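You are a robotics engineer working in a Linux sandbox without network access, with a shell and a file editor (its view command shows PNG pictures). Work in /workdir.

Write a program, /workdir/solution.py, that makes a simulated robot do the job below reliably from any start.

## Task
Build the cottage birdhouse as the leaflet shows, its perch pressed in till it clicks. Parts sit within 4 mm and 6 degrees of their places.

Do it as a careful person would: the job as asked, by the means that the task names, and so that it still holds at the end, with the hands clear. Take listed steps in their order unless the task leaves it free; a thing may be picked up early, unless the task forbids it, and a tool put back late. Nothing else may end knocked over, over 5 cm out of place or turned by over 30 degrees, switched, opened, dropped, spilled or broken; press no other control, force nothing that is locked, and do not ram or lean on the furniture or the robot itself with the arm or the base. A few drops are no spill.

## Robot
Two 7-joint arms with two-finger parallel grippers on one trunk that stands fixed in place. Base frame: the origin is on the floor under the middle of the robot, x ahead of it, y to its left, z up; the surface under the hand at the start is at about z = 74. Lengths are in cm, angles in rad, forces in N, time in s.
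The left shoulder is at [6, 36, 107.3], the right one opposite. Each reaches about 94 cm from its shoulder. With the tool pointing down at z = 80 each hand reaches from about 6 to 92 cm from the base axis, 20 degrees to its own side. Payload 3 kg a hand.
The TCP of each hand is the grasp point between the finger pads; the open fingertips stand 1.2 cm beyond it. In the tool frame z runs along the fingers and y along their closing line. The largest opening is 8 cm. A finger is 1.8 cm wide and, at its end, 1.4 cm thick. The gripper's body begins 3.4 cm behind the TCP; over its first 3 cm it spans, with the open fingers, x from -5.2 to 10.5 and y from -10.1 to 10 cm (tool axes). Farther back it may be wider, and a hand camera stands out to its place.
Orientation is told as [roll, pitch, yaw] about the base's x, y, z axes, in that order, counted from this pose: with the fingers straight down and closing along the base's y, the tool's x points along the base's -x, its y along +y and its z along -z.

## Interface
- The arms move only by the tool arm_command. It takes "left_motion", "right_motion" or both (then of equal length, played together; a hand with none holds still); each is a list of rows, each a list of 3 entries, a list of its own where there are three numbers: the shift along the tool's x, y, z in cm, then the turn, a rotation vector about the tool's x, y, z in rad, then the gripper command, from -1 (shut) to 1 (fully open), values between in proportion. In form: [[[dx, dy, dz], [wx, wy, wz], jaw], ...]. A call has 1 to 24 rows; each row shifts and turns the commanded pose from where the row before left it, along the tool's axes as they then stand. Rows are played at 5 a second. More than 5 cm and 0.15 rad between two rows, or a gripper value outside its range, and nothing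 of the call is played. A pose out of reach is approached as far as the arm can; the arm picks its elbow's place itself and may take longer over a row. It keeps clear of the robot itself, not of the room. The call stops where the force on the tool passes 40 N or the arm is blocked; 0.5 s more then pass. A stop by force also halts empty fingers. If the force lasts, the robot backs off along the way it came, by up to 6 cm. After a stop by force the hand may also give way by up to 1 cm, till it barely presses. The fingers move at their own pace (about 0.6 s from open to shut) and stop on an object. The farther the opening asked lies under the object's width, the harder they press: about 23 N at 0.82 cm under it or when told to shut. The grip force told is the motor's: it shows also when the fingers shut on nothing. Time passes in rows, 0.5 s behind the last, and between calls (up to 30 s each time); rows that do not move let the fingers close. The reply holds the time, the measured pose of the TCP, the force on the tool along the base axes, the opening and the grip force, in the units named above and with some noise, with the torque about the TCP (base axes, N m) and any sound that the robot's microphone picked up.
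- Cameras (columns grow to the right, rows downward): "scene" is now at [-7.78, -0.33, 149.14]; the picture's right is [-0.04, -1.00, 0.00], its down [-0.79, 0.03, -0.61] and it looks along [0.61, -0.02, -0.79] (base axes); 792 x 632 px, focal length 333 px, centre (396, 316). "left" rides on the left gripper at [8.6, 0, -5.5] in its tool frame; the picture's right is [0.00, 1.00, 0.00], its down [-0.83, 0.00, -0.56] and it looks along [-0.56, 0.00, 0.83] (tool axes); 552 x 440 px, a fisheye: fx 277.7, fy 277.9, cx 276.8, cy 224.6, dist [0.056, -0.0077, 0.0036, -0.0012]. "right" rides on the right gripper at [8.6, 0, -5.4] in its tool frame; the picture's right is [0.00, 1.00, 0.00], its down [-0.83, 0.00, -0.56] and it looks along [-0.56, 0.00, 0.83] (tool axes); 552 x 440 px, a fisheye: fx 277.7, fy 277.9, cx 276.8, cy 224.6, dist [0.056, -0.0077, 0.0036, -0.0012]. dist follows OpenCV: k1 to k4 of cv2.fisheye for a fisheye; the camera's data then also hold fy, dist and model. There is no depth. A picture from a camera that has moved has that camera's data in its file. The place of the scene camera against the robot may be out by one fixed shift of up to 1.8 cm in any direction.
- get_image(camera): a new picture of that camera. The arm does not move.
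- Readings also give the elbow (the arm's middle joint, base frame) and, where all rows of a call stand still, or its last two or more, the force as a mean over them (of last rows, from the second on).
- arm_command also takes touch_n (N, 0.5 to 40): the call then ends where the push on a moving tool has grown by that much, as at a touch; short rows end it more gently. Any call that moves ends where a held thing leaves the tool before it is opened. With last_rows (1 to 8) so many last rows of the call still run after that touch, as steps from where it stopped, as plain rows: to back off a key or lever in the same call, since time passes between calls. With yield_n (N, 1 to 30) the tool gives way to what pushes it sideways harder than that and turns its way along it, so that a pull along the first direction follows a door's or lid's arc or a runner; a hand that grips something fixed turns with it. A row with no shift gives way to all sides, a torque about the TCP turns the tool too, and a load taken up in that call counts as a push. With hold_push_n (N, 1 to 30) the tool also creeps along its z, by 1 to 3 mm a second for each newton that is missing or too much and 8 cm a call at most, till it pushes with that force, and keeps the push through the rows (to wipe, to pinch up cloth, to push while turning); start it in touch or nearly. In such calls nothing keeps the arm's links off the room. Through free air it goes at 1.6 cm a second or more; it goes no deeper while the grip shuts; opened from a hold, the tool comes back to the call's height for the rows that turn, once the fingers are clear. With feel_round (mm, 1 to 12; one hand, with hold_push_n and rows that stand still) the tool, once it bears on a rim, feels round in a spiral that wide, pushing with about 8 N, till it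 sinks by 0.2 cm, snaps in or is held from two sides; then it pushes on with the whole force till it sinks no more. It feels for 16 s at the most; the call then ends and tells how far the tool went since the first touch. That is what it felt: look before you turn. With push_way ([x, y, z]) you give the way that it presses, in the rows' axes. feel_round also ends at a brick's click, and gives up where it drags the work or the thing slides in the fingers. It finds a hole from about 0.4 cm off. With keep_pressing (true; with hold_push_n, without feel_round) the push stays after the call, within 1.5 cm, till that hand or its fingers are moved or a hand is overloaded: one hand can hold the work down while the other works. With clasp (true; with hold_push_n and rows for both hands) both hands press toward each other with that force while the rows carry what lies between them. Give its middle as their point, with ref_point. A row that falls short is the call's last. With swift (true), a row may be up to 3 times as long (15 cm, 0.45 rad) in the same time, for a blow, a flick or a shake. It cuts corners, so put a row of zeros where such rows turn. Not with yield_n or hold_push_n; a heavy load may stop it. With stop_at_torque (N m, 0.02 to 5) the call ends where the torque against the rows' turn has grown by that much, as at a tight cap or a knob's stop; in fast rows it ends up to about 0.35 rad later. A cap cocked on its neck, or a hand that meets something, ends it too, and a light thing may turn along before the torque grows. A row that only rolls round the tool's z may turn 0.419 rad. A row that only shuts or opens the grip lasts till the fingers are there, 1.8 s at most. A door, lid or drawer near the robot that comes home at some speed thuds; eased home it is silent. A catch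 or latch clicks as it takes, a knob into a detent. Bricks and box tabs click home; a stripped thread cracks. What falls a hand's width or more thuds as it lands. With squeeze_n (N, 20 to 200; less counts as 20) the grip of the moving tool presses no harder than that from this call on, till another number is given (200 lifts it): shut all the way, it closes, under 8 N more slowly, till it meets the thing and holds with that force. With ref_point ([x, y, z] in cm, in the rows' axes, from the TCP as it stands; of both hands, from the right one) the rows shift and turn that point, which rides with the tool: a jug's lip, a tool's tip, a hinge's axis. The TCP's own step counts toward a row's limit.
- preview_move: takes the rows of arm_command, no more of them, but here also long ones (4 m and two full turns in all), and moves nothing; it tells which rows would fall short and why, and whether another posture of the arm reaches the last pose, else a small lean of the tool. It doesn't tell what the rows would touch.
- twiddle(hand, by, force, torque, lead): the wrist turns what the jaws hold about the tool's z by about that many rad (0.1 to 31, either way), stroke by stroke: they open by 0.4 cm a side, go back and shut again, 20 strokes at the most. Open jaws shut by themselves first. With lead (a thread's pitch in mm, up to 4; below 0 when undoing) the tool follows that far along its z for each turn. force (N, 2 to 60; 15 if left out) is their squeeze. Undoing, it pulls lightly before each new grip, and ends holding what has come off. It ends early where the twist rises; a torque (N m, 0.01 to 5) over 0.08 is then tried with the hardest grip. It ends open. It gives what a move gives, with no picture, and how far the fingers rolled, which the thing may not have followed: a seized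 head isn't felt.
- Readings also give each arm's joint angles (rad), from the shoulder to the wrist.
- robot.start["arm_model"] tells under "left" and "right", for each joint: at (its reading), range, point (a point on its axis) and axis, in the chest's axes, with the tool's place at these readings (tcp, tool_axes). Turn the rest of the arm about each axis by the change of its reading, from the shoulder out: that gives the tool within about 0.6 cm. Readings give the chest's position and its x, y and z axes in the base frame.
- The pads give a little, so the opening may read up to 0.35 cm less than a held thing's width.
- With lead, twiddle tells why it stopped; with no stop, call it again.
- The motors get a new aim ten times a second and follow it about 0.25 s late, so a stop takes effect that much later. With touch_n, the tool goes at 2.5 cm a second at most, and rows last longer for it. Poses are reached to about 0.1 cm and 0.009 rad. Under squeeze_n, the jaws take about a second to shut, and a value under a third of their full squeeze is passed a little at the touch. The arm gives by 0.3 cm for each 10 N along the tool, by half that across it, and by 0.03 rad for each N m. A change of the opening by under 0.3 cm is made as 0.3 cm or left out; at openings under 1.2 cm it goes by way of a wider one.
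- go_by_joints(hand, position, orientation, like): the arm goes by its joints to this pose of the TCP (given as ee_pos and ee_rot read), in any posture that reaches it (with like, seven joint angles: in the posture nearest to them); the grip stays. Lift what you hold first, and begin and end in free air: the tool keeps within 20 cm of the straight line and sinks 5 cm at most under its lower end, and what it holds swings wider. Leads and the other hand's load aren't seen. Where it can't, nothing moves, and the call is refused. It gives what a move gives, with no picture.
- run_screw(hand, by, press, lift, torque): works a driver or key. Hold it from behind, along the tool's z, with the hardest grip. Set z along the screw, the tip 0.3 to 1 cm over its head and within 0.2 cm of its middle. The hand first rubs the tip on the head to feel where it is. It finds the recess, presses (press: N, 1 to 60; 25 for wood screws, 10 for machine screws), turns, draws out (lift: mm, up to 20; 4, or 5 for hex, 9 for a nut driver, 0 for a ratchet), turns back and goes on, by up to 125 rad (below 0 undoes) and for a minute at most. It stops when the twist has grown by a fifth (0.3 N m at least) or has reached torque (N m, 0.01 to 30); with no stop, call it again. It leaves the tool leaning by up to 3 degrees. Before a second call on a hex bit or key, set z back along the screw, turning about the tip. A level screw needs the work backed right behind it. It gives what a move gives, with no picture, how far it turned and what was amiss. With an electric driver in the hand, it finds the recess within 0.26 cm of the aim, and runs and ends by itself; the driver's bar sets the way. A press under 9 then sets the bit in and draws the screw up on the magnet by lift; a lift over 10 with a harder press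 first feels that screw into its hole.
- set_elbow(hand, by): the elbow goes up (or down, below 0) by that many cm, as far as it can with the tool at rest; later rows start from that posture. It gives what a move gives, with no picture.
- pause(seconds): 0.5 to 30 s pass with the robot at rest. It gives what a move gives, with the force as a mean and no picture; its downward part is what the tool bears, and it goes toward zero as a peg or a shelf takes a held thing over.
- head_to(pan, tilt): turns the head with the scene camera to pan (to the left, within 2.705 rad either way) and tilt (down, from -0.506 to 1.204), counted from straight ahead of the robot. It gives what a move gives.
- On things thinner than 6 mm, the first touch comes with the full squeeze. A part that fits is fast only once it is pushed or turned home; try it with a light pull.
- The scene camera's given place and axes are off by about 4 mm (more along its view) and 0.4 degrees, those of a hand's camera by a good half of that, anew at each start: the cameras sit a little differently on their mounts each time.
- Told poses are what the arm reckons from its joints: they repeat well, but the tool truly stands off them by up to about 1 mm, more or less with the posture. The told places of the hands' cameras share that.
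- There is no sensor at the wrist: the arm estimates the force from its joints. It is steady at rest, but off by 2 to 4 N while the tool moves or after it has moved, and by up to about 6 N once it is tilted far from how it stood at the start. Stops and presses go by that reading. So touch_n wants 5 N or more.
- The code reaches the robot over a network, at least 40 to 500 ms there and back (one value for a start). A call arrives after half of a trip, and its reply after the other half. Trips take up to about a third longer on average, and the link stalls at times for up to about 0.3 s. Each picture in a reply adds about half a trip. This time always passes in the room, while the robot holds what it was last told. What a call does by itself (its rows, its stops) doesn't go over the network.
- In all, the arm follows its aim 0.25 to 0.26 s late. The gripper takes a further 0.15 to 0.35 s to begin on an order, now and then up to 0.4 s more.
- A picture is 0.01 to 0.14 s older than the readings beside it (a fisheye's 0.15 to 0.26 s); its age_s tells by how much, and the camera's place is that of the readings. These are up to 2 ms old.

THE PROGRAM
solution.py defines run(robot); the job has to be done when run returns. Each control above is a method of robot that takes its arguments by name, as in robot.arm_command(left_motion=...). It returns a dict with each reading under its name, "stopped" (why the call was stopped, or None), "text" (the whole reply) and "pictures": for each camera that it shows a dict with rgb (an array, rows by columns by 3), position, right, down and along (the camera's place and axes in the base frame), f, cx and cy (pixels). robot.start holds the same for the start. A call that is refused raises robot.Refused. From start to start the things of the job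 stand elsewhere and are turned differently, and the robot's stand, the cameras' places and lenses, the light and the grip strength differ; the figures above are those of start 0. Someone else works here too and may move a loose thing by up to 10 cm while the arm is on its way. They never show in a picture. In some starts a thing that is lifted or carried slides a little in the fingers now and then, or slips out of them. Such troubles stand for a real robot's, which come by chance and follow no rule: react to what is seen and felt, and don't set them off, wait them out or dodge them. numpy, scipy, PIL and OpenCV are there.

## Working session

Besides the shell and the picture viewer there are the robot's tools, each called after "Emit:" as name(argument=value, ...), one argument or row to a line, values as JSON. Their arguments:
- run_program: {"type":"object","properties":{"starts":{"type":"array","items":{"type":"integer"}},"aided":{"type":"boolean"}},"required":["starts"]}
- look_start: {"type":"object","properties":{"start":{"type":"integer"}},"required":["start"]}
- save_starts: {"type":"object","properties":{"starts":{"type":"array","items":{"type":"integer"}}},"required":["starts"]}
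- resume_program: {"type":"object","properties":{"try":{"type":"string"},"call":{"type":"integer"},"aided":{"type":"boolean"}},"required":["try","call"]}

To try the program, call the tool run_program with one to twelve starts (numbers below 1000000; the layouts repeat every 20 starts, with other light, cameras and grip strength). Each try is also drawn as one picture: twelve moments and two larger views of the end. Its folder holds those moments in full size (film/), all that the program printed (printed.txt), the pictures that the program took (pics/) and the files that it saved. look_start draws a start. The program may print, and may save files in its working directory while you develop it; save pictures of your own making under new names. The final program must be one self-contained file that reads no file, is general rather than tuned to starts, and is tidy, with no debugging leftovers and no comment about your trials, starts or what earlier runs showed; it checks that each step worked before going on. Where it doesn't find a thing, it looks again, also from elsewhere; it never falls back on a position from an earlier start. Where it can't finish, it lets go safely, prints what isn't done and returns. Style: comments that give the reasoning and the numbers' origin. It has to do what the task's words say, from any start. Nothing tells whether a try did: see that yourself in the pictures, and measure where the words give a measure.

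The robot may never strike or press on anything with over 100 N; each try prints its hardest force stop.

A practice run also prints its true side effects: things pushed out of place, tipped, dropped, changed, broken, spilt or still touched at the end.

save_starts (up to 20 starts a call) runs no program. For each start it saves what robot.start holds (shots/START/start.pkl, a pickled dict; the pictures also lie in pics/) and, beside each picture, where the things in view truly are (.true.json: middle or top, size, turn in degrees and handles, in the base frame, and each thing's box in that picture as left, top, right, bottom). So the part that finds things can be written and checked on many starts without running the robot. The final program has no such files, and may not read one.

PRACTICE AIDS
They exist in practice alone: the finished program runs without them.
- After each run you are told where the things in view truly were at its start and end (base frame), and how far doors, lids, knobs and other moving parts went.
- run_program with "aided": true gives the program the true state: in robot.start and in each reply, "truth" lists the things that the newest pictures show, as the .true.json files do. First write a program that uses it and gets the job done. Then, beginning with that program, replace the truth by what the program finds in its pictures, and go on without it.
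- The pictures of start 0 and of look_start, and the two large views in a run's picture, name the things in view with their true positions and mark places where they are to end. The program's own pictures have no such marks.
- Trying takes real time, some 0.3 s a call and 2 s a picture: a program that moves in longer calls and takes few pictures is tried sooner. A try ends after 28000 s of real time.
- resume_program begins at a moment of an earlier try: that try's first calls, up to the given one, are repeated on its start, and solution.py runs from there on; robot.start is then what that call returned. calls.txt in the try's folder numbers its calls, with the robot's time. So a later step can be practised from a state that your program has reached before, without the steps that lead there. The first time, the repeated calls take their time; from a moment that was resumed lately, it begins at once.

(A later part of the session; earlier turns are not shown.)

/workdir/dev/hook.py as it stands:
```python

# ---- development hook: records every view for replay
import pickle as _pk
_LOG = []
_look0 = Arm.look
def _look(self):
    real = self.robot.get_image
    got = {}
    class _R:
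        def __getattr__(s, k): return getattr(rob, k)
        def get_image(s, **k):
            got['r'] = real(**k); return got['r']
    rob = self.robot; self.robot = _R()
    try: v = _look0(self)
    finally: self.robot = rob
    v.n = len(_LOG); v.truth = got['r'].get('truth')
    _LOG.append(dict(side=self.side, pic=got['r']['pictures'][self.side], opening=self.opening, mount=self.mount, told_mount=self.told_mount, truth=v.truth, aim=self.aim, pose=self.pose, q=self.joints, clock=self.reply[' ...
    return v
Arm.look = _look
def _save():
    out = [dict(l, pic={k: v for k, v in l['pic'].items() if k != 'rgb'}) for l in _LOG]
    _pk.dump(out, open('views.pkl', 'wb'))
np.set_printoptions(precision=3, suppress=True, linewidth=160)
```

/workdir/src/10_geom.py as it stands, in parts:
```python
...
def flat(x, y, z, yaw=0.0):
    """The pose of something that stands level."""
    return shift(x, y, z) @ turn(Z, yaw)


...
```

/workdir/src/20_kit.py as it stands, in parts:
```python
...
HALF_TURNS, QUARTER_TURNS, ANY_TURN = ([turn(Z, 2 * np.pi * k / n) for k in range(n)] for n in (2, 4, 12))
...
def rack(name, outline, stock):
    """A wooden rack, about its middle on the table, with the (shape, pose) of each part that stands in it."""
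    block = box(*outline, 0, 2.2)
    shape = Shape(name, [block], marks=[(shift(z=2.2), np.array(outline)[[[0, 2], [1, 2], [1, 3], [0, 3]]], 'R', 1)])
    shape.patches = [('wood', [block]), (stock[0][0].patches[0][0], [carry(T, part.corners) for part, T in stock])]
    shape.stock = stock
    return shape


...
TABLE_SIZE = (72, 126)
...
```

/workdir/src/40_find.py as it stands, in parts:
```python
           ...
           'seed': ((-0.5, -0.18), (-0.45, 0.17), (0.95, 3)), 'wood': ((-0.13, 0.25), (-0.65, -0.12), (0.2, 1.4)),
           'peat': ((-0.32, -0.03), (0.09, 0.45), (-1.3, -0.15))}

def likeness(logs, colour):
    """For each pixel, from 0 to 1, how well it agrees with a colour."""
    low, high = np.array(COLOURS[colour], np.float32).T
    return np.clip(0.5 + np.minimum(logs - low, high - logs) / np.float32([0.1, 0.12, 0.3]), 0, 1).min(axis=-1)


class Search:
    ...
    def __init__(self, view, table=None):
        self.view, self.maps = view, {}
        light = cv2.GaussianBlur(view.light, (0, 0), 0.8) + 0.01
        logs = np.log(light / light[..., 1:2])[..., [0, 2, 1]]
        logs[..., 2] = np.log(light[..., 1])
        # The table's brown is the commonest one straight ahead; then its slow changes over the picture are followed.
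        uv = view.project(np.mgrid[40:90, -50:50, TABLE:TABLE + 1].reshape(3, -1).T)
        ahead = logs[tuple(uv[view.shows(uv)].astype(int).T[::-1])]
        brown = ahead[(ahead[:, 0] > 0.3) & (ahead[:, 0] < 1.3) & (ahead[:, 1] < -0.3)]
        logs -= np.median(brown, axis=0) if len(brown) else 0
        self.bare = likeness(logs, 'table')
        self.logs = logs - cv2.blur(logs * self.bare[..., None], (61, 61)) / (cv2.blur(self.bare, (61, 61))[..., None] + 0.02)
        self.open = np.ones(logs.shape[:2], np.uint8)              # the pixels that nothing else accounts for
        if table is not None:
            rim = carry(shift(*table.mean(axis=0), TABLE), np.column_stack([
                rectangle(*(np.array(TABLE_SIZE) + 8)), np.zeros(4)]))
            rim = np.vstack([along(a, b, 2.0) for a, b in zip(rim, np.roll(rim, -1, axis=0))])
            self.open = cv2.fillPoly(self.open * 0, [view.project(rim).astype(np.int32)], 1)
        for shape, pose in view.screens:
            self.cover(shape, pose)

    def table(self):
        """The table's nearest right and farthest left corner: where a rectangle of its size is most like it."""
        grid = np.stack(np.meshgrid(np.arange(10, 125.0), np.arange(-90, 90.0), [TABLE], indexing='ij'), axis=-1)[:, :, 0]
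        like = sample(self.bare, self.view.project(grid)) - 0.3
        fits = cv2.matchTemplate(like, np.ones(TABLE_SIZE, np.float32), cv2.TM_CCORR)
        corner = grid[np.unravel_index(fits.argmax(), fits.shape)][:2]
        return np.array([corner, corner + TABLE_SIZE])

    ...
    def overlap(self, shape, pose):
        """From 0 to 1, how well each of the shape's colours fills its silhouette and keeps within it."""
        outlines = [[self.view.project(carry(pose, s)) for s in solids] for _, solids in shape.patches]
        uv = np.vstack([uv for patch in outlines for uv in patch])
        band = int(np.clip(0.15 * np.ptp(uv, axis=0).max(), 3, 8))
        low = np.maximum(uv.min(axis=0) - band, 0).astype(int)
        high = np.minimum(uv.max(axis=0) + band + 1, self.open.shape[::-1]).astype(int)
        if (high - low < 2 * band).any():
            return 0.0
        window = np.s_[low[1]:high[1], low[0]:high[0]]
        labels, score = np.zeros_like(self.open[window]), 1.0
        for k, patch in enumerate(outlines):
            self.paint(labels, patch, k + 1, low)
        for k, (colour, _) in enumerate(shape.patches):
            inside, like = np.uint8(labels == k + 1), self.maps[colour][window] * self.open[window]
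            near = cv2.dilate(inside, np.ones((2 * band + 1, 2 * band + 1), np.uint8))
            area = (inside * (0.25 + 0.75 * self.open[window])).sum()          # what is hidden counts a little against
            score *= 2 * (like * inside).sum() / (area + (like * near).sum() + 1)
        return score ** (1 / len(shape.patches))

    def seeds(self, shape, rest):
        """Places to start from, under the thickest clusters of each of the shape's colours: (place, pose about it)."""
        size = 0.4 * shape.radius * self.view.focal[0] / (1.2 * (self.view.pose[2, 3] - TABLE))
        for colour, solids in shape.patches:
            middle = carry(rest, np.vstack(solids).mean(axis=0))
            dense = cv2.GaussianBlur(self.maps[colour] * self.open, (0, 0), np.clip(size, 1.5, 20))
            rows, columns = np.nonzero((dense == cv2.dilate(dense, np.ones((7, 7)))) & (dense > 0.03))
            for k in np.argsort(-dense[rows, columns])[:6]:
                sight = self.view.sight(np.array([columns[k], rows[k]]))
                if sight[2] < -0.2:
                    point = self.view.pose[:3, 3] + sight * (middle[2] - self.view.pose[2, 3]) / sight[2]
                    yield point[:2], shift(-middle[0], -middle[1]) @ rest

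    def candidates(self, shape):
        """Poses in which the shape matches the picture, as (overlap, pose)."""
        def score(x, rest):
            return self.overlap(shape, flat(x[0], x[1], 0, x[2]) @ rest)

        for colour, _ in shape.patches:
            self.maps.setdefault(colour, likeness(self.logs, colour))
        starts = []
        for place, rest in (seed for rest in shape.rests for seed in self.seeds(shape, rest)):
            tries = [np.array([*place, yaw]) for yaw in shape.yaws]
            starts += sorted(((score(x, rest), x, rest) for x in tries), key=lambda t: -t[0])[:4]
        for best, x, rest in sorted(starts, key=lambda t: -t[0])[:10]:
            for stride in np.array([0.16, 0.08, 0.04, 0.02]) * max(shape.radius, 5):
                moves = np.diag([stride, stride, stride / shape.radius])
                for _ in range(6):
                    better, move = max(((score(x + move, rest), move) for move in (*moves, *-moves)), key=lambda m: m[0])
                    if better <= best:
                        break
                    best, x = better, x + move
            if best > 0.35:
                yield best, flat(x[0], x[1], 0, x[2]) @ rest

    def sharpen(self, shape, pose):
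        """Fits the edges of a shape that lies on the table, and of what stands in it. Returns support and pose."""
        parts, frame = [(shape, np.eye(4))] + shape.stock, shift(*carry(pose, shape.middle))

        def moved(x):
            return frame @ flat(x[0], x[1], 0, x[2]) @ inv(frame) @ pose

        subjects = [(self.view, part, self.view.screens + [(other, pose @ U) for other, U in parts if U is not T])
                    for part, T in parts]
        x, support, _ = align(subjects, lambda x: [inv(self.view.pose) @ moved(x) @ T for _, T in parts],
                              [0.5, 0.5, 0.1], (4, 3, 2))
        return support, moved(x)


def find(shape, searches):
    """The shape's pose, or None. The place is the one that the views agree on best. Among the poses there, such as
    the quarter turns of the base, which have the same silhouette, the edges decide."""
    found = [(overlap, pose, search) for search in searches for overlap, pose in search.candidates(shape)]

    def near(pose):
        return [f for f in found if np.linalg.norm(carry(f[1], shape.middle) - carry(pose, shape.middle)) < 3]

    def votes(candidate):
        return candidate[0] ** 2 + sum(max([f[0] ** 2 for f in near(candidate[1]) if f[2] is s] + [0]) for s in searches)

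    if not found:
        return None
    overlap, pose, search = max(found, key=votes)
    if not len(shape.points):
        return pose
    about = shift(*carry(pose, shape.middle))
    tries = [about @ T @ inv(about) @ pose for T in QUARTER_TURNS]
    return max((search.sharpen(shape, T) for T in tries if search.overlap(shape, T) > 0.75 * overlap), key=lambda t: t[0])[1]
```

View /workdir/view/a.png

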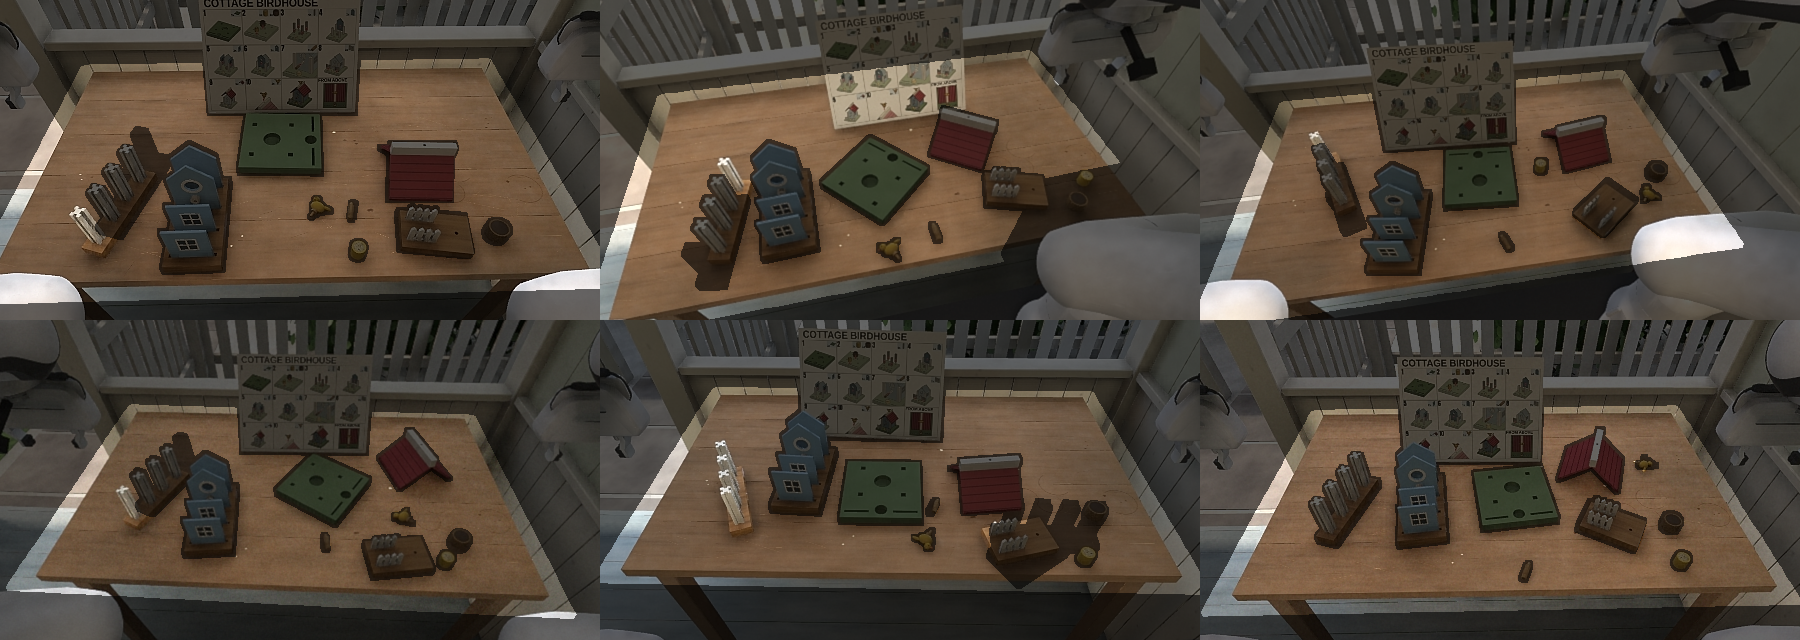

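```bash
cd /workdir; python3 - <<'E'
s=open('/workdir/src/40_find.py').read()
i=s.index('    def candidates(self'); j=s.index('    def sharpen'); k=s.index('def find(shape')
s=s[:i]+s[j:k]+'''def find(shape, searches):
    """The pose in which the shape best matches all the views, or None if it matches none of them well."""
    def score(place, rest):
        return sum(search.overlap(shape, place @ rest) ** 2 for search in searches)

    starts, found = [], []
    for point, rest in (seed for search in searches for rest in shape.rests for seed in search.seeds(shape, rest)):
        tries = [flat(*point, 0, yaw) for yaw in shape.yaws]
        starts += sorted(((score(place, rest), place, rest) for place in tries), key=lambda t: -t[0])[:3]
    for best, place, rest in sorted(starts, key=lambda t: -t[0])[:10]:
        # The longest stride is about the pitch of a rack, where the match has false peaks.
        for stride in np.array([0.45, 0.16, 0.08, 0.04, 0.45, 0.08, 0.04, 0.02]) * max(shape.radius, 4):
            moves = [flat(x, y, 0, yaw / shape.radius) for x, y, yaw in stride * np.vstack([np.eye(3), -np.eye(3)])]
            for _ in range(6):
                better, moved = max(((score(place @ move, rest), place @ move) for move in moves), key=lambda m: m[0])
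                if better <= best:
                    break
                best, place = better, moved
        found.append((best, place, rest))
    if not found:
        return None
    _, place, rest = max(found, key=lambda f: f[0])
    search = max(searches, key=lambda s: s.overlap(shape, place @ rest))
    overlap = search.overlap(shape, place @ rest)
    if overlap < 0.45 or not len(shape.points):
        return place @ rest if overlap >= 0.45 else None
    # Some silhouettes hardly change with a quarter or half turn, as the base's and the perch's. The edges decide.
    tries = [place @ T @ rest for T in QUARTER_TURNS if search.overlap(shape, place @ T @ rest) > 0.8 * overlap]
    return max((search.sharpen(shape, T) for T in tries), key=lambda t: t[0])[1]
'''
s=s.replace("self.maps[colour]","self.like(colour)").replace('''    def table(self):''','''    def like(self, colour):
        if colour not in self.maps:
            self.maps[colour] = likeness(self.logs, colour)
        return self.maps[colour]

    def table(self):''')
s=s.replace("(0.25 + 0.75 * self.open[window])).sum()          # what is hidden counts a little against","(0.4 + 0.6 * self.open[window])).sum()            # what is hidden counts a little against")
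s=s.replace("np.array(TABLE_SIZE) + 8","np.array(TABLE_SIZE) + 3").replace("columns])[:6]","columns])[:4]")
s=s.replace("'peat': (","'rack': ((-0.08, 0.3), (-0.7, -0.17), (-0.7, 1.4)), 'peat': (")
open('/workdir/src/40_find.py','w').write(s)
s=open('/workdir/src/20_kit.py').read()
s=s.replace("[('wood', [block]),","[('rack', [block]),")
open('/workdir/src/20_kit.py','w').write(s)
E
cd dev; python3 t7.py
```

```text
20 base 0.0,0 9/8/9 roof 0.2,0 9/0/9 walls 0.3,0 8/6/3 posts 0.2,0 6/9/0 fences 0.1,0 8/0/8 leaf [98. 26.] -175 6/0/3 cake 0.2,-8 8/9/8 finch 0.3,-1 8/8/9 plug 0.2,14 7/0/5 perch 0.3,5 5/7/4 7.1s
21 base 0.0,0 9/9/9 roof 0.4,0 8/0/9 walls 0.1,0 7/7/5 posts 0.2,0 7/9/0 fences 0.5,0 7/0/8 leaf [ 75. -20.] -89 6/4/0 cake 0.5,-5 7/0/8 finch 0.6,0 8/9/9 plug 0.4,2 7/0/8 perch 0.8,177 6/6/7 7.1s
22 base 0.0,0 9/9/9 roof 0.2,0 9/0/9 walls 0.4,0 7/6/5 posts 0.2,0 6/8/0 fences 0.2,0 7/0/9 leaf [66.  2.] -93 7/5/5 cake 0.1,3 8/8/8 finch 0.3,-1 8/0/9 plug 0.1,5 6/0/7 perch 0.2,0 6/6/6 6.9s
24 base 0.0,0 9/9/8 roof 0.5,0 9/6/5 walls 0.2,0 7/7/1 posts 0.1,0 6/8/0 fences 0.7,0 7/8/8 leaf [82.  2.] -87 6/0/0 cake 0.5,13 8/0/2 finch 0.5,0 8/8/9 plug 0.2,3 6/0/8 perch 0.3,0 4/4/7 7.0s
27 base 0.0,0 9/8/8 roof 0.2,1 9/8/7 walls 0.3,0 7/6/5 posts 0.0,0 5/7/0 fences 6.1,-179 4/4/6 leaf [90.  9.] -92 6/0/0 cake 0.4,2 5/0/7 finch 0.4,0 8/9/6 plug 0.4,-1 6/0/7 perch 0.5,172 5/3/7 7.0s
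29 base 0.0,0 9/9/8 roof 0.2,0 9/7/0 walls 0.1,0 6/7/6 posts 0.2,0 7/9/0 fences 0.2,0 7/4/8 leaf [81.  4.] -87 6/0/0 cake 0.2,-4 8/0/7 finch 2.6,155 7/0/0 plug 0.1,11 7/0/8 perch 0.2,177 7/6/6 6.3s
31 base 0.0,0 9/9/9 roof 0.3,1 9/0/0 walls 0.3,0 6/7/6 posts 0.1,0 8/9/0 fences 0.5,0 7/0/8 leaf [73. -2.] -95 6/3/2 cake 0.3,0 6/0/8 finch 0.3,0 7/0/9 plug 0.1,-6 7/7/8 perch 0.1,-1 7/7/7 6.3s
34 base 0.0,0 9/9/7 roof 0.1,0 9/0/2 walls 1.2,0 4/5/7 posts 0.2,0 7/8/0 fences 0.4,0 6/0/7 leaf [85. 11.] -147 6/0/0 cake 0.3,-14 8/0/6 finch 0.5,0 7/8/9 plug 0.5,9 7/0/8 perch 0.5,0 5/5/7 6.4s
37 base 0.0,0 9/9/9 roof 0.5,0 9/0/7 walls 1.0,0 5/5/7 posts 0.2,0 8/8/0 fences 0.1,0 7/0/8 leaf [ 82. -20.] -93 6/1/0 cake 0.4,-6 7/0/8 finch 0.7,0 8/0/9 plug 0.4,8 6/0/8 perch 0.1,0 6/7/4 6.4s
38 base 0.0,-1 9/9/9 roof 0.3,0 8/0/9 walls 0.1,0 7/7/1 posts 0.2,0 7/8/0 fences 0.6,0 7/7/8 leaf [72. -5.] -85 7/3/3 cake 0.3,-4 5/0/8 finch 0.3,0 6/0/9 plug 0.4,-10 6/0/5 perch 0.5,-174 4/5/7 6.6s
```

```bash
cd /workdir && ls && cat build.sh && cat src/10_geom.py
```

```text
__pycache__
build.sh
dev
pics
runs
shots
solution.py
src
start0
view
#!/bin/bash
# build.sh            -> clean solution.py;  build.sh FILE... -> solution.py with dev hook and extra files
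cd /workdir; if [ $# -eq 0 ]; then cat src/*.py > solution.py; else cat src/*.py dev/hook.py "$@" > solution.py; fi
python3 -m py_compile solution.py && echo built; date
"""Builds the cottage birdhouse in the order of its leaflet.

Every joint of the kit has about 0.5 mm of play a side, less than the arms and their cameras are good for as they
come. So each part is found by fitting a model of its edges to the hand cameras' pictures, is measured again in the
fingers together with its seat, and is then tried gently until it goes in.

Lengths are in cm, angles in rad, forces in N. Poses are 4 x 4 matrices in the robot's base frame.
"""
import collections
import functools
import itertools

import cv2
import numpy as np
from scipy.spatial import ConvexHull
from scipy.spatial.transform import Rotation

DEG = np.pi / 180
X, Y, Z = np.eye(3)
TABLE = 74.0                                 # height of the table's top, as the robot's description gives it


class Trouble(Exception):
    """A step did not work out; the message says how."""


# ---------------------------------------------------------------------------------------------------------- poses

def shift(x=0.0, y=0.0, z=0.0):
    T = np.eye(4)
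    T[:3, 3] = x, y, z
    return T


def turn(axis, angle=1.0):
    T = np.eye(4)
    T[:3, :3] = cv2.Rodrigues(np.asarray(axis, float) * angle)[0]
    return T


def step(d):
    """The pose for six numbers: a shift and a rotation vector."""
    T = turn(d[3:6])
    T[:3, 3] = d[:3]
    return T


def rotvec(T):
    return Rotation.from_matrix(T[:3, :3]).as_rotvec()


def inv(T):
    U = np.eye(4)
    U[:3, :3] = T[:3, :3].T
    U[:3, 3] = -U[:3, :3] @ T[:3, 3]
    return U


def carry(T, points):
    return np.asarray(points, float) @ T[:3, :3].T + T[:3, 3]


def unit(v):
    return v / np.linalg.norm(v, axis=-1, keepdims=True)


def flat(x, y, z, yaw=0.0):
    """The pose of something that stands level."""
    return shift(x, y, z) @ turn(Z, yaw)


def yaw_of(T):
    return np.arctan2(T[1, 0], T[0, 0])


def wrap(angle, period=2 * np.pi):
    return (angle + period / 2) % period - period / 2


def apart(A, B):
    """Distance and angle between two poses."""
    return np.linalg.norm(A[:3, 3] - B[:3, 3]), np.linalg.norm(rotvec(inv(A) @ B))


def raised(T, height):
    return shift(z=height) @ T


DOWN = np.diag([-1.0, 1.0, -1.0, 1.0])       # the tool's axes with the fingers down and closing along y


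def tool_at(point, yaw, lean=0.0):
    """A tool pose. The camera trails the heading `yaw`; with a positive `lean` the wrist leans toward that heading,
    which lifts the camera and makes it look more steeply down."""
    return flat(*point, yaw) @ turn(Y, lean) @ DOWN


# --------------------------------------------------------------------------------------------------------- shapes

def box(x0, x1, y0, y1, z0, z1):
    return np.array(list(itertools.product((x0, x1), (y0, y1), (z0, z1))), float)


def ring(radius, n=32):
    a = (np.arange(n) + 0.5) * 2 * np.pi / n
    return radius * np.column_stack([np.cos(a), np.sin(a)])


def rectangle(w, h):
    return np.array([[-w, -h], [w, -h], [w, h], [-w, h]]) / 2


def prism(outline, z0, z1):
    return np.array([[x, y, z] for x, y in outline for z in (z0, z1)], float)


def plate(outline, y0, y1):
    """An outline in x and z, drawn out along y."""
    return prism(outline, y0, y1)[:, [0, 2, 1]]


def ellipsoid(middle, radii, lean=0.0):
    rings = [[*(p * np.cos(a)), np.sin(a)] for a in np.linspace(-1.4, 1.4, 9) for p in ring(1.0, 20)]
    return carry(shift(*middle) @ turn(Y, lean), np.array(rings) * radii)


def along(a, b, spacing):
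    """Points spread over a segment, clear of its ends, where edges round off in a picture."""
    n = max(1, int(round(np.linalg.norm(b - a) / spacing)))
    return a + (b - a) * ((np.arange(n) + 0.5) / n)[:, None]


class Solid:
    """A convex solid, given by its corners and kept as the planes that bound it."""

    def __init__(self, corners):
        self.hull = ConvexHull(corners)
        self.corners = np.asarray(corners, float)
        planes = np.unique(self.hull.equations.round(6), axis=0)
        self.normals, self.offsets = planes[:, :3], planes[:, 3]

    def distance(self, points):
        """Signed distance; off an edge or corner it is too small, which errs on the safe side."""
        return (points @ self.normals.T + self.offsets).max(axis=1)

    def hides(self, eye, points, grow):
        """Which of the sight lines from `eye` to the points pass through the solid, grown by `grow`?"""
        start = self.normals @ eye + self.offsets - grow
        rate = (points - eye) @ self.normals.T
        rate[np.abs(rate) < 1e-9] = 1e-9
        t = -start / rate
        enters = np.where(rate < 0, t, 0.0).max(axis=1)
        leaves = np.where(rate > 0, t, 1.0).min(axis=1)
        return np.maximum(enters, 0.0) < np.minimum(leaves, 1.0)

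    def edges(self):
        """Each edge as its two ends and the normals of the faces that meet there."""
        hull = self.hull
        for i, j in ((i, j) for i in range(len(hull.simplices)) for j in hull.neighbors[i] if i < j):
            n1, n2 = hull.equations[i, :3], hull.equations[j, :3]
            if n1 @ n2 < 0.9999:
                a, b = np.intersect1d(hull.simplices[i], hull.simplices[j])
                yield self.corners[a], self.corners[b], n1, n2


class Shape:
    """A kind of thing, made of convex solids, with points on its edges for fitting it to pictures.

    `tones` names, for all solids or for each, the picture channel in which it is brighter than what lies round it.
    Each of the `marks` is a loop drawn on a face: (pose of that face, outline, channel, +1 if the inside is the
    brighter, else -1). `colour` is what it is sought by, `turns` leave it the same, `extras` are solids without edges.
    """

    def __init__(self, name, solids, tones=None, marks=(), colour=None, turns=(np.eye(4),), extras=(), spacing=0.25):
        self.name, self.turns = name, turns
        self.solids = [Solid(s) for s in (*solids, *extras)]
        self.corners = np.vstack([*solids, *extras])
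        self.middle = (self.corners.min(axis=0) + self.corners.max(axis=0)) / 2
        self.radius = np.linalg.norm(self.corners - self.middle, axis=1).max()
        self.patches = [(colour, solids)]    # its colours, the hindmost first
        self.rests = [shift(z=TABLE)]        # the ways in which it can lie on the table
        self.yaws = np.arange(0, 360 / len(turns), 15) * DEG
        self.grasps, self.handles, self.stock = [], [], []
        rows, channels = [], []
        for solid, tone in zip(self.solids, [tones] * len(solids) if isinstance(tones, str) else tones or ()):
            for a, b, n1, n2 in solid.edges():
                points = along(a, b, spacing)
                for other in self.solids:
                    if other is not solid:   # where two solids join there is no edge to see
                        for nudge in (n1 - n2, n2 - n1):
                            points = points[other.distance(points + 0.02 * nudge) > 0]
                rows += [[*p, *(b - a), *n1, *n2, 0] for p in points]
                channels += [tone] * len(points)
        for face, outline, channel, sign in marks:
            loop = carry(face, np.column_stack([outline, np.zeros(len(outline))]))
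            for a, b in zip(loop, np.roll(loop, -1, axis=0)):
                points = along(a, b, spacing)
                rows += [[*p, *(b - a), *face[:3, 2], *np.cross(b - a, face[:3, 2]), sign] for p in points]
                channels += [channel] * len(points)
        rows = np.array(rows).reshape(-1, 13)
        self.points, self.face1, self.mark = rows[:, 0:3], rows[:, 6:9], rows[:, 12]
        self.tangent, self.face2 = unit(rows[:, 3:6]), unit(rows[:, 9:12])
        self.tones = np.array(channels)

    def skin(self):
        """Points all over the surface, for asking how near it comes to something else."""
        spacing, points = np.clip(self.radius / 12, 0.5, 1.2), []
        for solid in self.solids:
            for a, b, c in solid.corners[solid.hull.simplices]:
                n = int(np.ceil(max(np.linalg.norm(e) for e in (b - a, c - a, c - b)) / spacing))
                points += [a + (b - a) * i / n + (c - a) * j / n for i in range(n + 1) for j in range(n + 1 - i)]
        points = np.array(points)
        return np.vstack([points[np.unique(np.round(points / (0.8 * spacing)), axis=0, return_index=True)[1]],
                          self.corners])

    def distance(self, points, limit):
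        """The least distance of the points from the shape, as far as that is under `limit`."""
        low, high = self.corners.min(axis=0) - limit, self.corners.max(axis=0) + limit
        points = points[((points > low) & (points < high)).all(axis=1)]
        return min([limit] + [s.distance(points).min() for s in self.solids if len(points)])

    def hides(self, eye, points, grow):
        return np.any([s.hides(eye, points, grow) for s in self.solids], axis=0)


def gap(shape, pose, other, other_pose, limit):
    """The room between two shapes, as far as that is under `limit`."""
    if np.linalg.norm(carry(pose, shape.middle) - carry(other_pose, other.middle)) > shape.radius + other.radius + limit:
        return limit
    T = inv(other_pose) @ pose
    return min(other.distance(carry(T, shape.skin), limit), shape.distance(carry(inv(T), other.corners), limit))


# A way to hold a thing: the tool's pose in its frame, its width there, the opening to come with, how much worse it is.
Grasp = collections.namedtuple('Grasp', 'tool width opening cost', defaults=(0,))


class Thing:
    """Something in the room. Its pose is kept in the frame of its holder: the base, an arm, or the room (None)."""

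    def __init__(self, shape, local, holder=None):
        self.shape, self.name, self.local, self.holder = shape, shape.name, local, holder

    @property
    def pose(self):
        return self.local if self.holder is None else self.holder.pose @ self.local

    @property
    def middle(self):
        return carry(self.pose, self.shape.middle)

    def put(self, pose, holder=None):
        self.local, self.holder = pose if holder is None else inv(holder.pose) @ pose, holder
```

```bash
cd /workdir && cat src/20_kit.py
```

```text
# -------------------------------------------------------------------------------------------------------- the kit
# All sizes were measured in close pictures of the parts.

FRONT = turn(X, 90 * DEG)                    # a face that looks along -y, with its outline in x and z
BACK = turn(Z, np.pi) @ FRONT
SLOPE = np.tan(40 * DEG)                     # pitch of the gables and the roof
HALF_TURNS, QUARTER_TURNS, ANY_TURN = ([turn(Z, 2 * np.pi * k / n) for k in range(n)] for n in (2, 4, 12))

# The base, about the middle of its top. Its front, with the cake and the fences, is toward -y.
BASE_THICK = 2.2
HOUSE = shift(0, 2.5, 0)                     # middle of the house and of the nest's hole
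CAKE_HOLE = shift(0, -7.7, 0)
SOCKETS = [shift(x, y, 0) for y in (7.5, -2.5) for x in (5.5, -5.5)]
SLOTS = [shift(x, -8.3, 0) for x in (6.0, -6.0)]
BASE = Shape('base', [box(-10, 10, -10.3, 10.3, -BASE_THICK, 0)], marks=[
    (np.eye(4), rectangle(20, 20.6), 'G', 1), (HOUSE, ring(2.29, 48), 'G', -1), (CAKE_HOLE, ring(1.59, 36), 'G', -1),
    *[(T, rectangle(1.3, 1.3), 'G', -1) for T in SOCKETS], *[(T, rectangle(6.1, 0.7), 'G', -1) for T in SLOTS]],
    colour='green')
# It is too wide for the jaws, so they reach into its two round holes and hold the wood between them.
BASE.grasps = [Grasp(tool_at((0, -3.05, 0.05), yaw), 6.56, 7.9) for yaw in (0, np.pi)]

# The cake and the plug, about the middle of their feet. The fingertips stay above the depth of their holes.
WELL = 1.4
CAKE = Shape('seed cake', [prism(ring(1.5), 0, 3)], 'yellow', turns=ANY_TURN, spacing=0.15)
CAKE.patches = [('yellow', [prism(ring(1.5, 12), 0, 3)]), ('seed', [prism(ring(1.3, 12), 2.9, 3)])]
CAKE.grasps = [Grasp(tool_at((0, 0, 2.85), 0), 3.0, 4.6)]
PLUG = Shape('nest plug', [prism(ring(2.2), 0, 3)], marks=[(shift(z=3), ring(1.87), 'R', -1)], turns=ANY_TURN)
PLUG.patches = [('peat', [prism(ring(1.8, 12), 2.9, 3)])]
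PLUG.grasps = [Grasp(tool_at((0, 0, 2.85), 0), 4.4, 6.0)]

# A post, about the middle of its shoulder: a core that runs on as the tenon, and four ribs with grooves between.
POST_TOP, TENON = 10.6, 1.2
POST = Shape('corner post', [box(-0.6, 0.6, -0.6, 0.6, -TENON, POST_TOP)] + [
    box(0.35 * x, 1.1 * x, 0.35 * y, 1.1 * y, 0, POST_TOP) for x in (-1, 1) for y in (-1, 1)],
    'white', colour='white', turns=QUARTER_TURNS)
POST.grasps = [Grasp(tool_at((0, 0, POST_TOP - 1.5), 0), 2.2, 3.6)]

# The walls, about the middle of their feet, with their faces toward -y and +y.
PEAK = 16.2
GABLE_PLATE = plate([(-4.85, 0), (4.85, 0), (4.85, PEAK - 4.85 * SLOPE), (0, PEAK), (-4.85, PEAK - 4.85 * SLOPE)],
                    -0.3, 0.3)
GABLE = Shape('gable wall', [GABLE_PLATE], 'blue', colour='blue', turns=HALF_TURNS)
GABLE.grasps = [Grasp(tool_at((0, 0, PEAK - 2.1), 0), 0.6, 2.6)]
BOSS = shift(0, -1.2, 5.6)                   # mouth of the perch's hole, in the boss on the entrance wall
ENTRANCE = Shape('entrance wall', [GABLE_PLATE], 'blue', [(FRONT @ shift(0, 9.6, 0.3), ring(2.2), 'R', 1)], 'blue',
                 extras=[carry(BOSS, plate(ring(1.0, 16), 0, 1.0))])
ENTRANCE.grasps = [Grasp(T @ GABLE.grasps[0].tool, 0.6, 2.6) for T in HALF_TURNS]
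WINDOW = Shape('window wall', [box(-4.35, 4.35, -0.3, 0.3, 0, 11)], 'blue',
               [(side @ shift(0, 6.4, 0.3), rectangle(4.0, 4.0), 'R', 1) for side in (FRONT, BACK)], 'blue',
               turns=HALF_TURNS)
# Next to the taller entrance wall in the rack, the hand's body has to lie along the slope of that wall's gable.
WINDOW.grasps = [Grasp(tool_at((0, 0, 9.7), 0), 0.6, 2.6),
                 Grasp(tool_at((-2.2, 0, 10.9), 0, -40 * DEG), 0.6, 2.6, cost=2),
                 Grasp(tool_at((2.2, 0, 10.9), 0, 40 * DEG), 0.6, 2.6, cost=4)]

# A fence, likewise. Held by its edges it faces the camera; the lean keeps the hand's body off the perch.
SLOT_DEPTH = 1.6
FENCE = Shape('picket fence', [plate([(x - 0.525, 0), (x + 0.525, 0), (x + 0.525, 5.2), (x, 5.7), (x - 0.525, 5.2)],
                                     -0.3, 0.3) for x in (-2.475, -0.825, 0.825, 2.475)] +
              [box(-3, 3, -0.3, 0.3, 0, 2.0)], 'white', colour='white', turns=HALF_TURNS, spacing=0.2)
FENCE.grasps = [Grasp(tool_at((0, 0, 4.7), 90 * DEG, -lean * DEG), 6.0, 7.2, cost=abs(lean - 20) / 5)
                for lean in (20, 28)]

# The perch, about the middle of its shoulder, with the tenon toward +y. It is eight-sided. The hand has to lean back
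# from the wall so that its camera clears the gable; the pads' lowest corners then come to 0.12 above the table.
PERCH_HALF, PERCH_TENON = 0.6, 0.8
PERCH = Shape('perch', [plate(ring(0.65, 8), -3.8, 0), plate(ring(0.35, 16), -0.1, PERCH_TENON)], 'R', colour='wood',
              spacing=0.15)
PERCH.grasps = [Grasp(tool_at((0, -2.4, 1.0), -90 * DEG, 45 * DEG), 1.2, 2.8)]
PERCH.handles = [Grasp(tool_at((0, -1.9, 0.78), yaw * DEG), 1.2, 2.6) for yaw in (90, -90)]

# The roof, about the hole in the top of its ridge, which runs along y.
ROOF_HIGH, ROOF_THICK = 10.0, 2.9            # from the ridge's top to the eaves, and to the top of the hollow under it
RIDGE = box(-0.9, 0.9, -7.5, 7.5, -2.3, 0)
SLABS = [plate([(0, -ROOF_THICK), (8.45 * s, -ROOF_HIGH), (8.8 * s, -9.55), (0, -2.15)], -7.5, 7.5) for s in (-1, 1)]
ROOF = Shape('roof', [RIDGE, *SLABS], ['white', 'red', 'red'], [(np.eye(4), ring(0.35, 12), 'G', -1)], turns=HALF_TURNS)
ROOF.patches = [('red', SLABS), ('white', [RIDGE])]
ROOF.grasps = [Grasp(tool_at((0, 0, -0.6), 90 * DEG), 1.8, 3.4)]

# The finch, about the foot of its collar, with its head toward +x and its peg toward -z.
PEG = 1.3
FINCH_BODY = [ellipsoid((0, 0, 1.85), (1.78, 0.9, 1.22)), ellipsoid((1.35, 0, 3.35), (0.82, 0.82, 0.82)),
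              ellipsoid((-2.05, 0, 2.65), (1.0, 0.45, 0.36))]
FINCH = Shape('finch', FINCH_BODY + [prism(ring(0.7, 16), 0, 0.8), prism(ring(0.3, 12), -PEG, 0.1)],
              ['yellow'] * 3 + ['R'] * 2, spacing=0.15)
FINCH.patches = [('yellow', FINCH_BODY)]

# How each loose thing lies on the table, but for its place and yaw.
BASE.rests = [shift(z=TABLE + BASE_THICK)]
ROOF.rests = [shift(z=TABLE + ROOF_HIGH)]
PERCH.rests = [shift(z=TABLE + PERCH_HALF)]
FINCH.rests = [shift(z=TABLE + 0.9) @ turn(X, 90 * DEG)]


def rack(name, outline, stock):
    """A wooden rack, about its middle on the table, with the (shape, pose) of each part that stands in it."""
    block = box(*outline, 0, 2.2)
    shape = Shape(name, [block], marks=[(shift(z=2.2), np.array(outline)[[[0, 2], [1, 2], [1, 3], [0, 3]]], 'R', 1)])
    shape.patches = [('rack', [block]), (stock[0][0].patches[0][0], [carry(T, part.corners) for part, T in stock])]
    shape.stock = stock
    return shape


POST_RACK = rack('rack of the posts', (-2.5, 2.5, -11.5, 11.5), [(POST, shift(0, y, 2.1)) for y in (-8.7, -2.9, 2.9, 8.7)])
WALL_RACK = rack('rack of the walls', (-6.1, 6.1, -11.6, 11.6), [
    (part, shift(0, y, 0.8)) for part, y in ((WINDOW, -9), (WINDOW, -3), (ENTRANCE, 3), (GABLE, 9))])
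FENCE_RACK = rack('rack of the fences', (-4.5, 10.3, -4.75, 4.75), [(FENCE, shift(0, y, 0.6)) for y in (-2.6, 2.6)])

# The leaflet faces the robot and leans back from its foot by 30 degrees. The table stands square to the robot.
LEAFLET = Shape('leaflet', [prism([(0, 0), (15, 0), (15, 27), (0, 0.5)], -21, 21)[:, [2, 0, 1]]], colour='white')
LEAFLET.yaws = np.array([-100, -90, -80]) * DEG
TABLE_SIZE = (72, 126)

# The hand, in the tool's frame (z along the fingers): body, the box on one side, camera and its stalk, wrist.
HAND_SOLIDS = [np.vstack([box(-1.9, 1.9, -10.1, 10.1, -11.2, -3.4), box(-3.2, 3.2, -3.2, 3.2, -11.2, -9.0)]),
               box(-5.2, -2.5, -1.8, 1.8, -8.5, -4.8),
               plate([(7.4, -6.7), (9.7, -5.2), (11.4, -7.3), (9.2, -8.9)], -1.5, 1.5),
               plate([(2.5, -9.4), (8.5, -7.0), (8.5, -8.2), (2.5, -10.6)], -0.6, 0.6),
               prism(ring(5.0, 12), -26, -11.2)]
HAND, PALM = Shape('hand', HAND_SOLIDS), Shape('palm', HAND_SOLIDS[:1])


@functools.lru_cache(maxsize=None)
def fingers(opening):
    """Each finger is a straight end with the pad, and a root that slants outward."""
    end = box(-0.9, 0.9, 0, 1.4, -1.0, 1.2)
    root = np.vstack([box(-0.95, 0.95, 0.7, 1.5, -1.0, -0.9), box(-1.05, 1.05, 1.0, 2.65, -3.5, -3.0)])
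    return Shape('fingers', [(s + [0, opening / 2, 0]) * [1, side, 1] for side in (-1, 1) for s in (end, root)])
```

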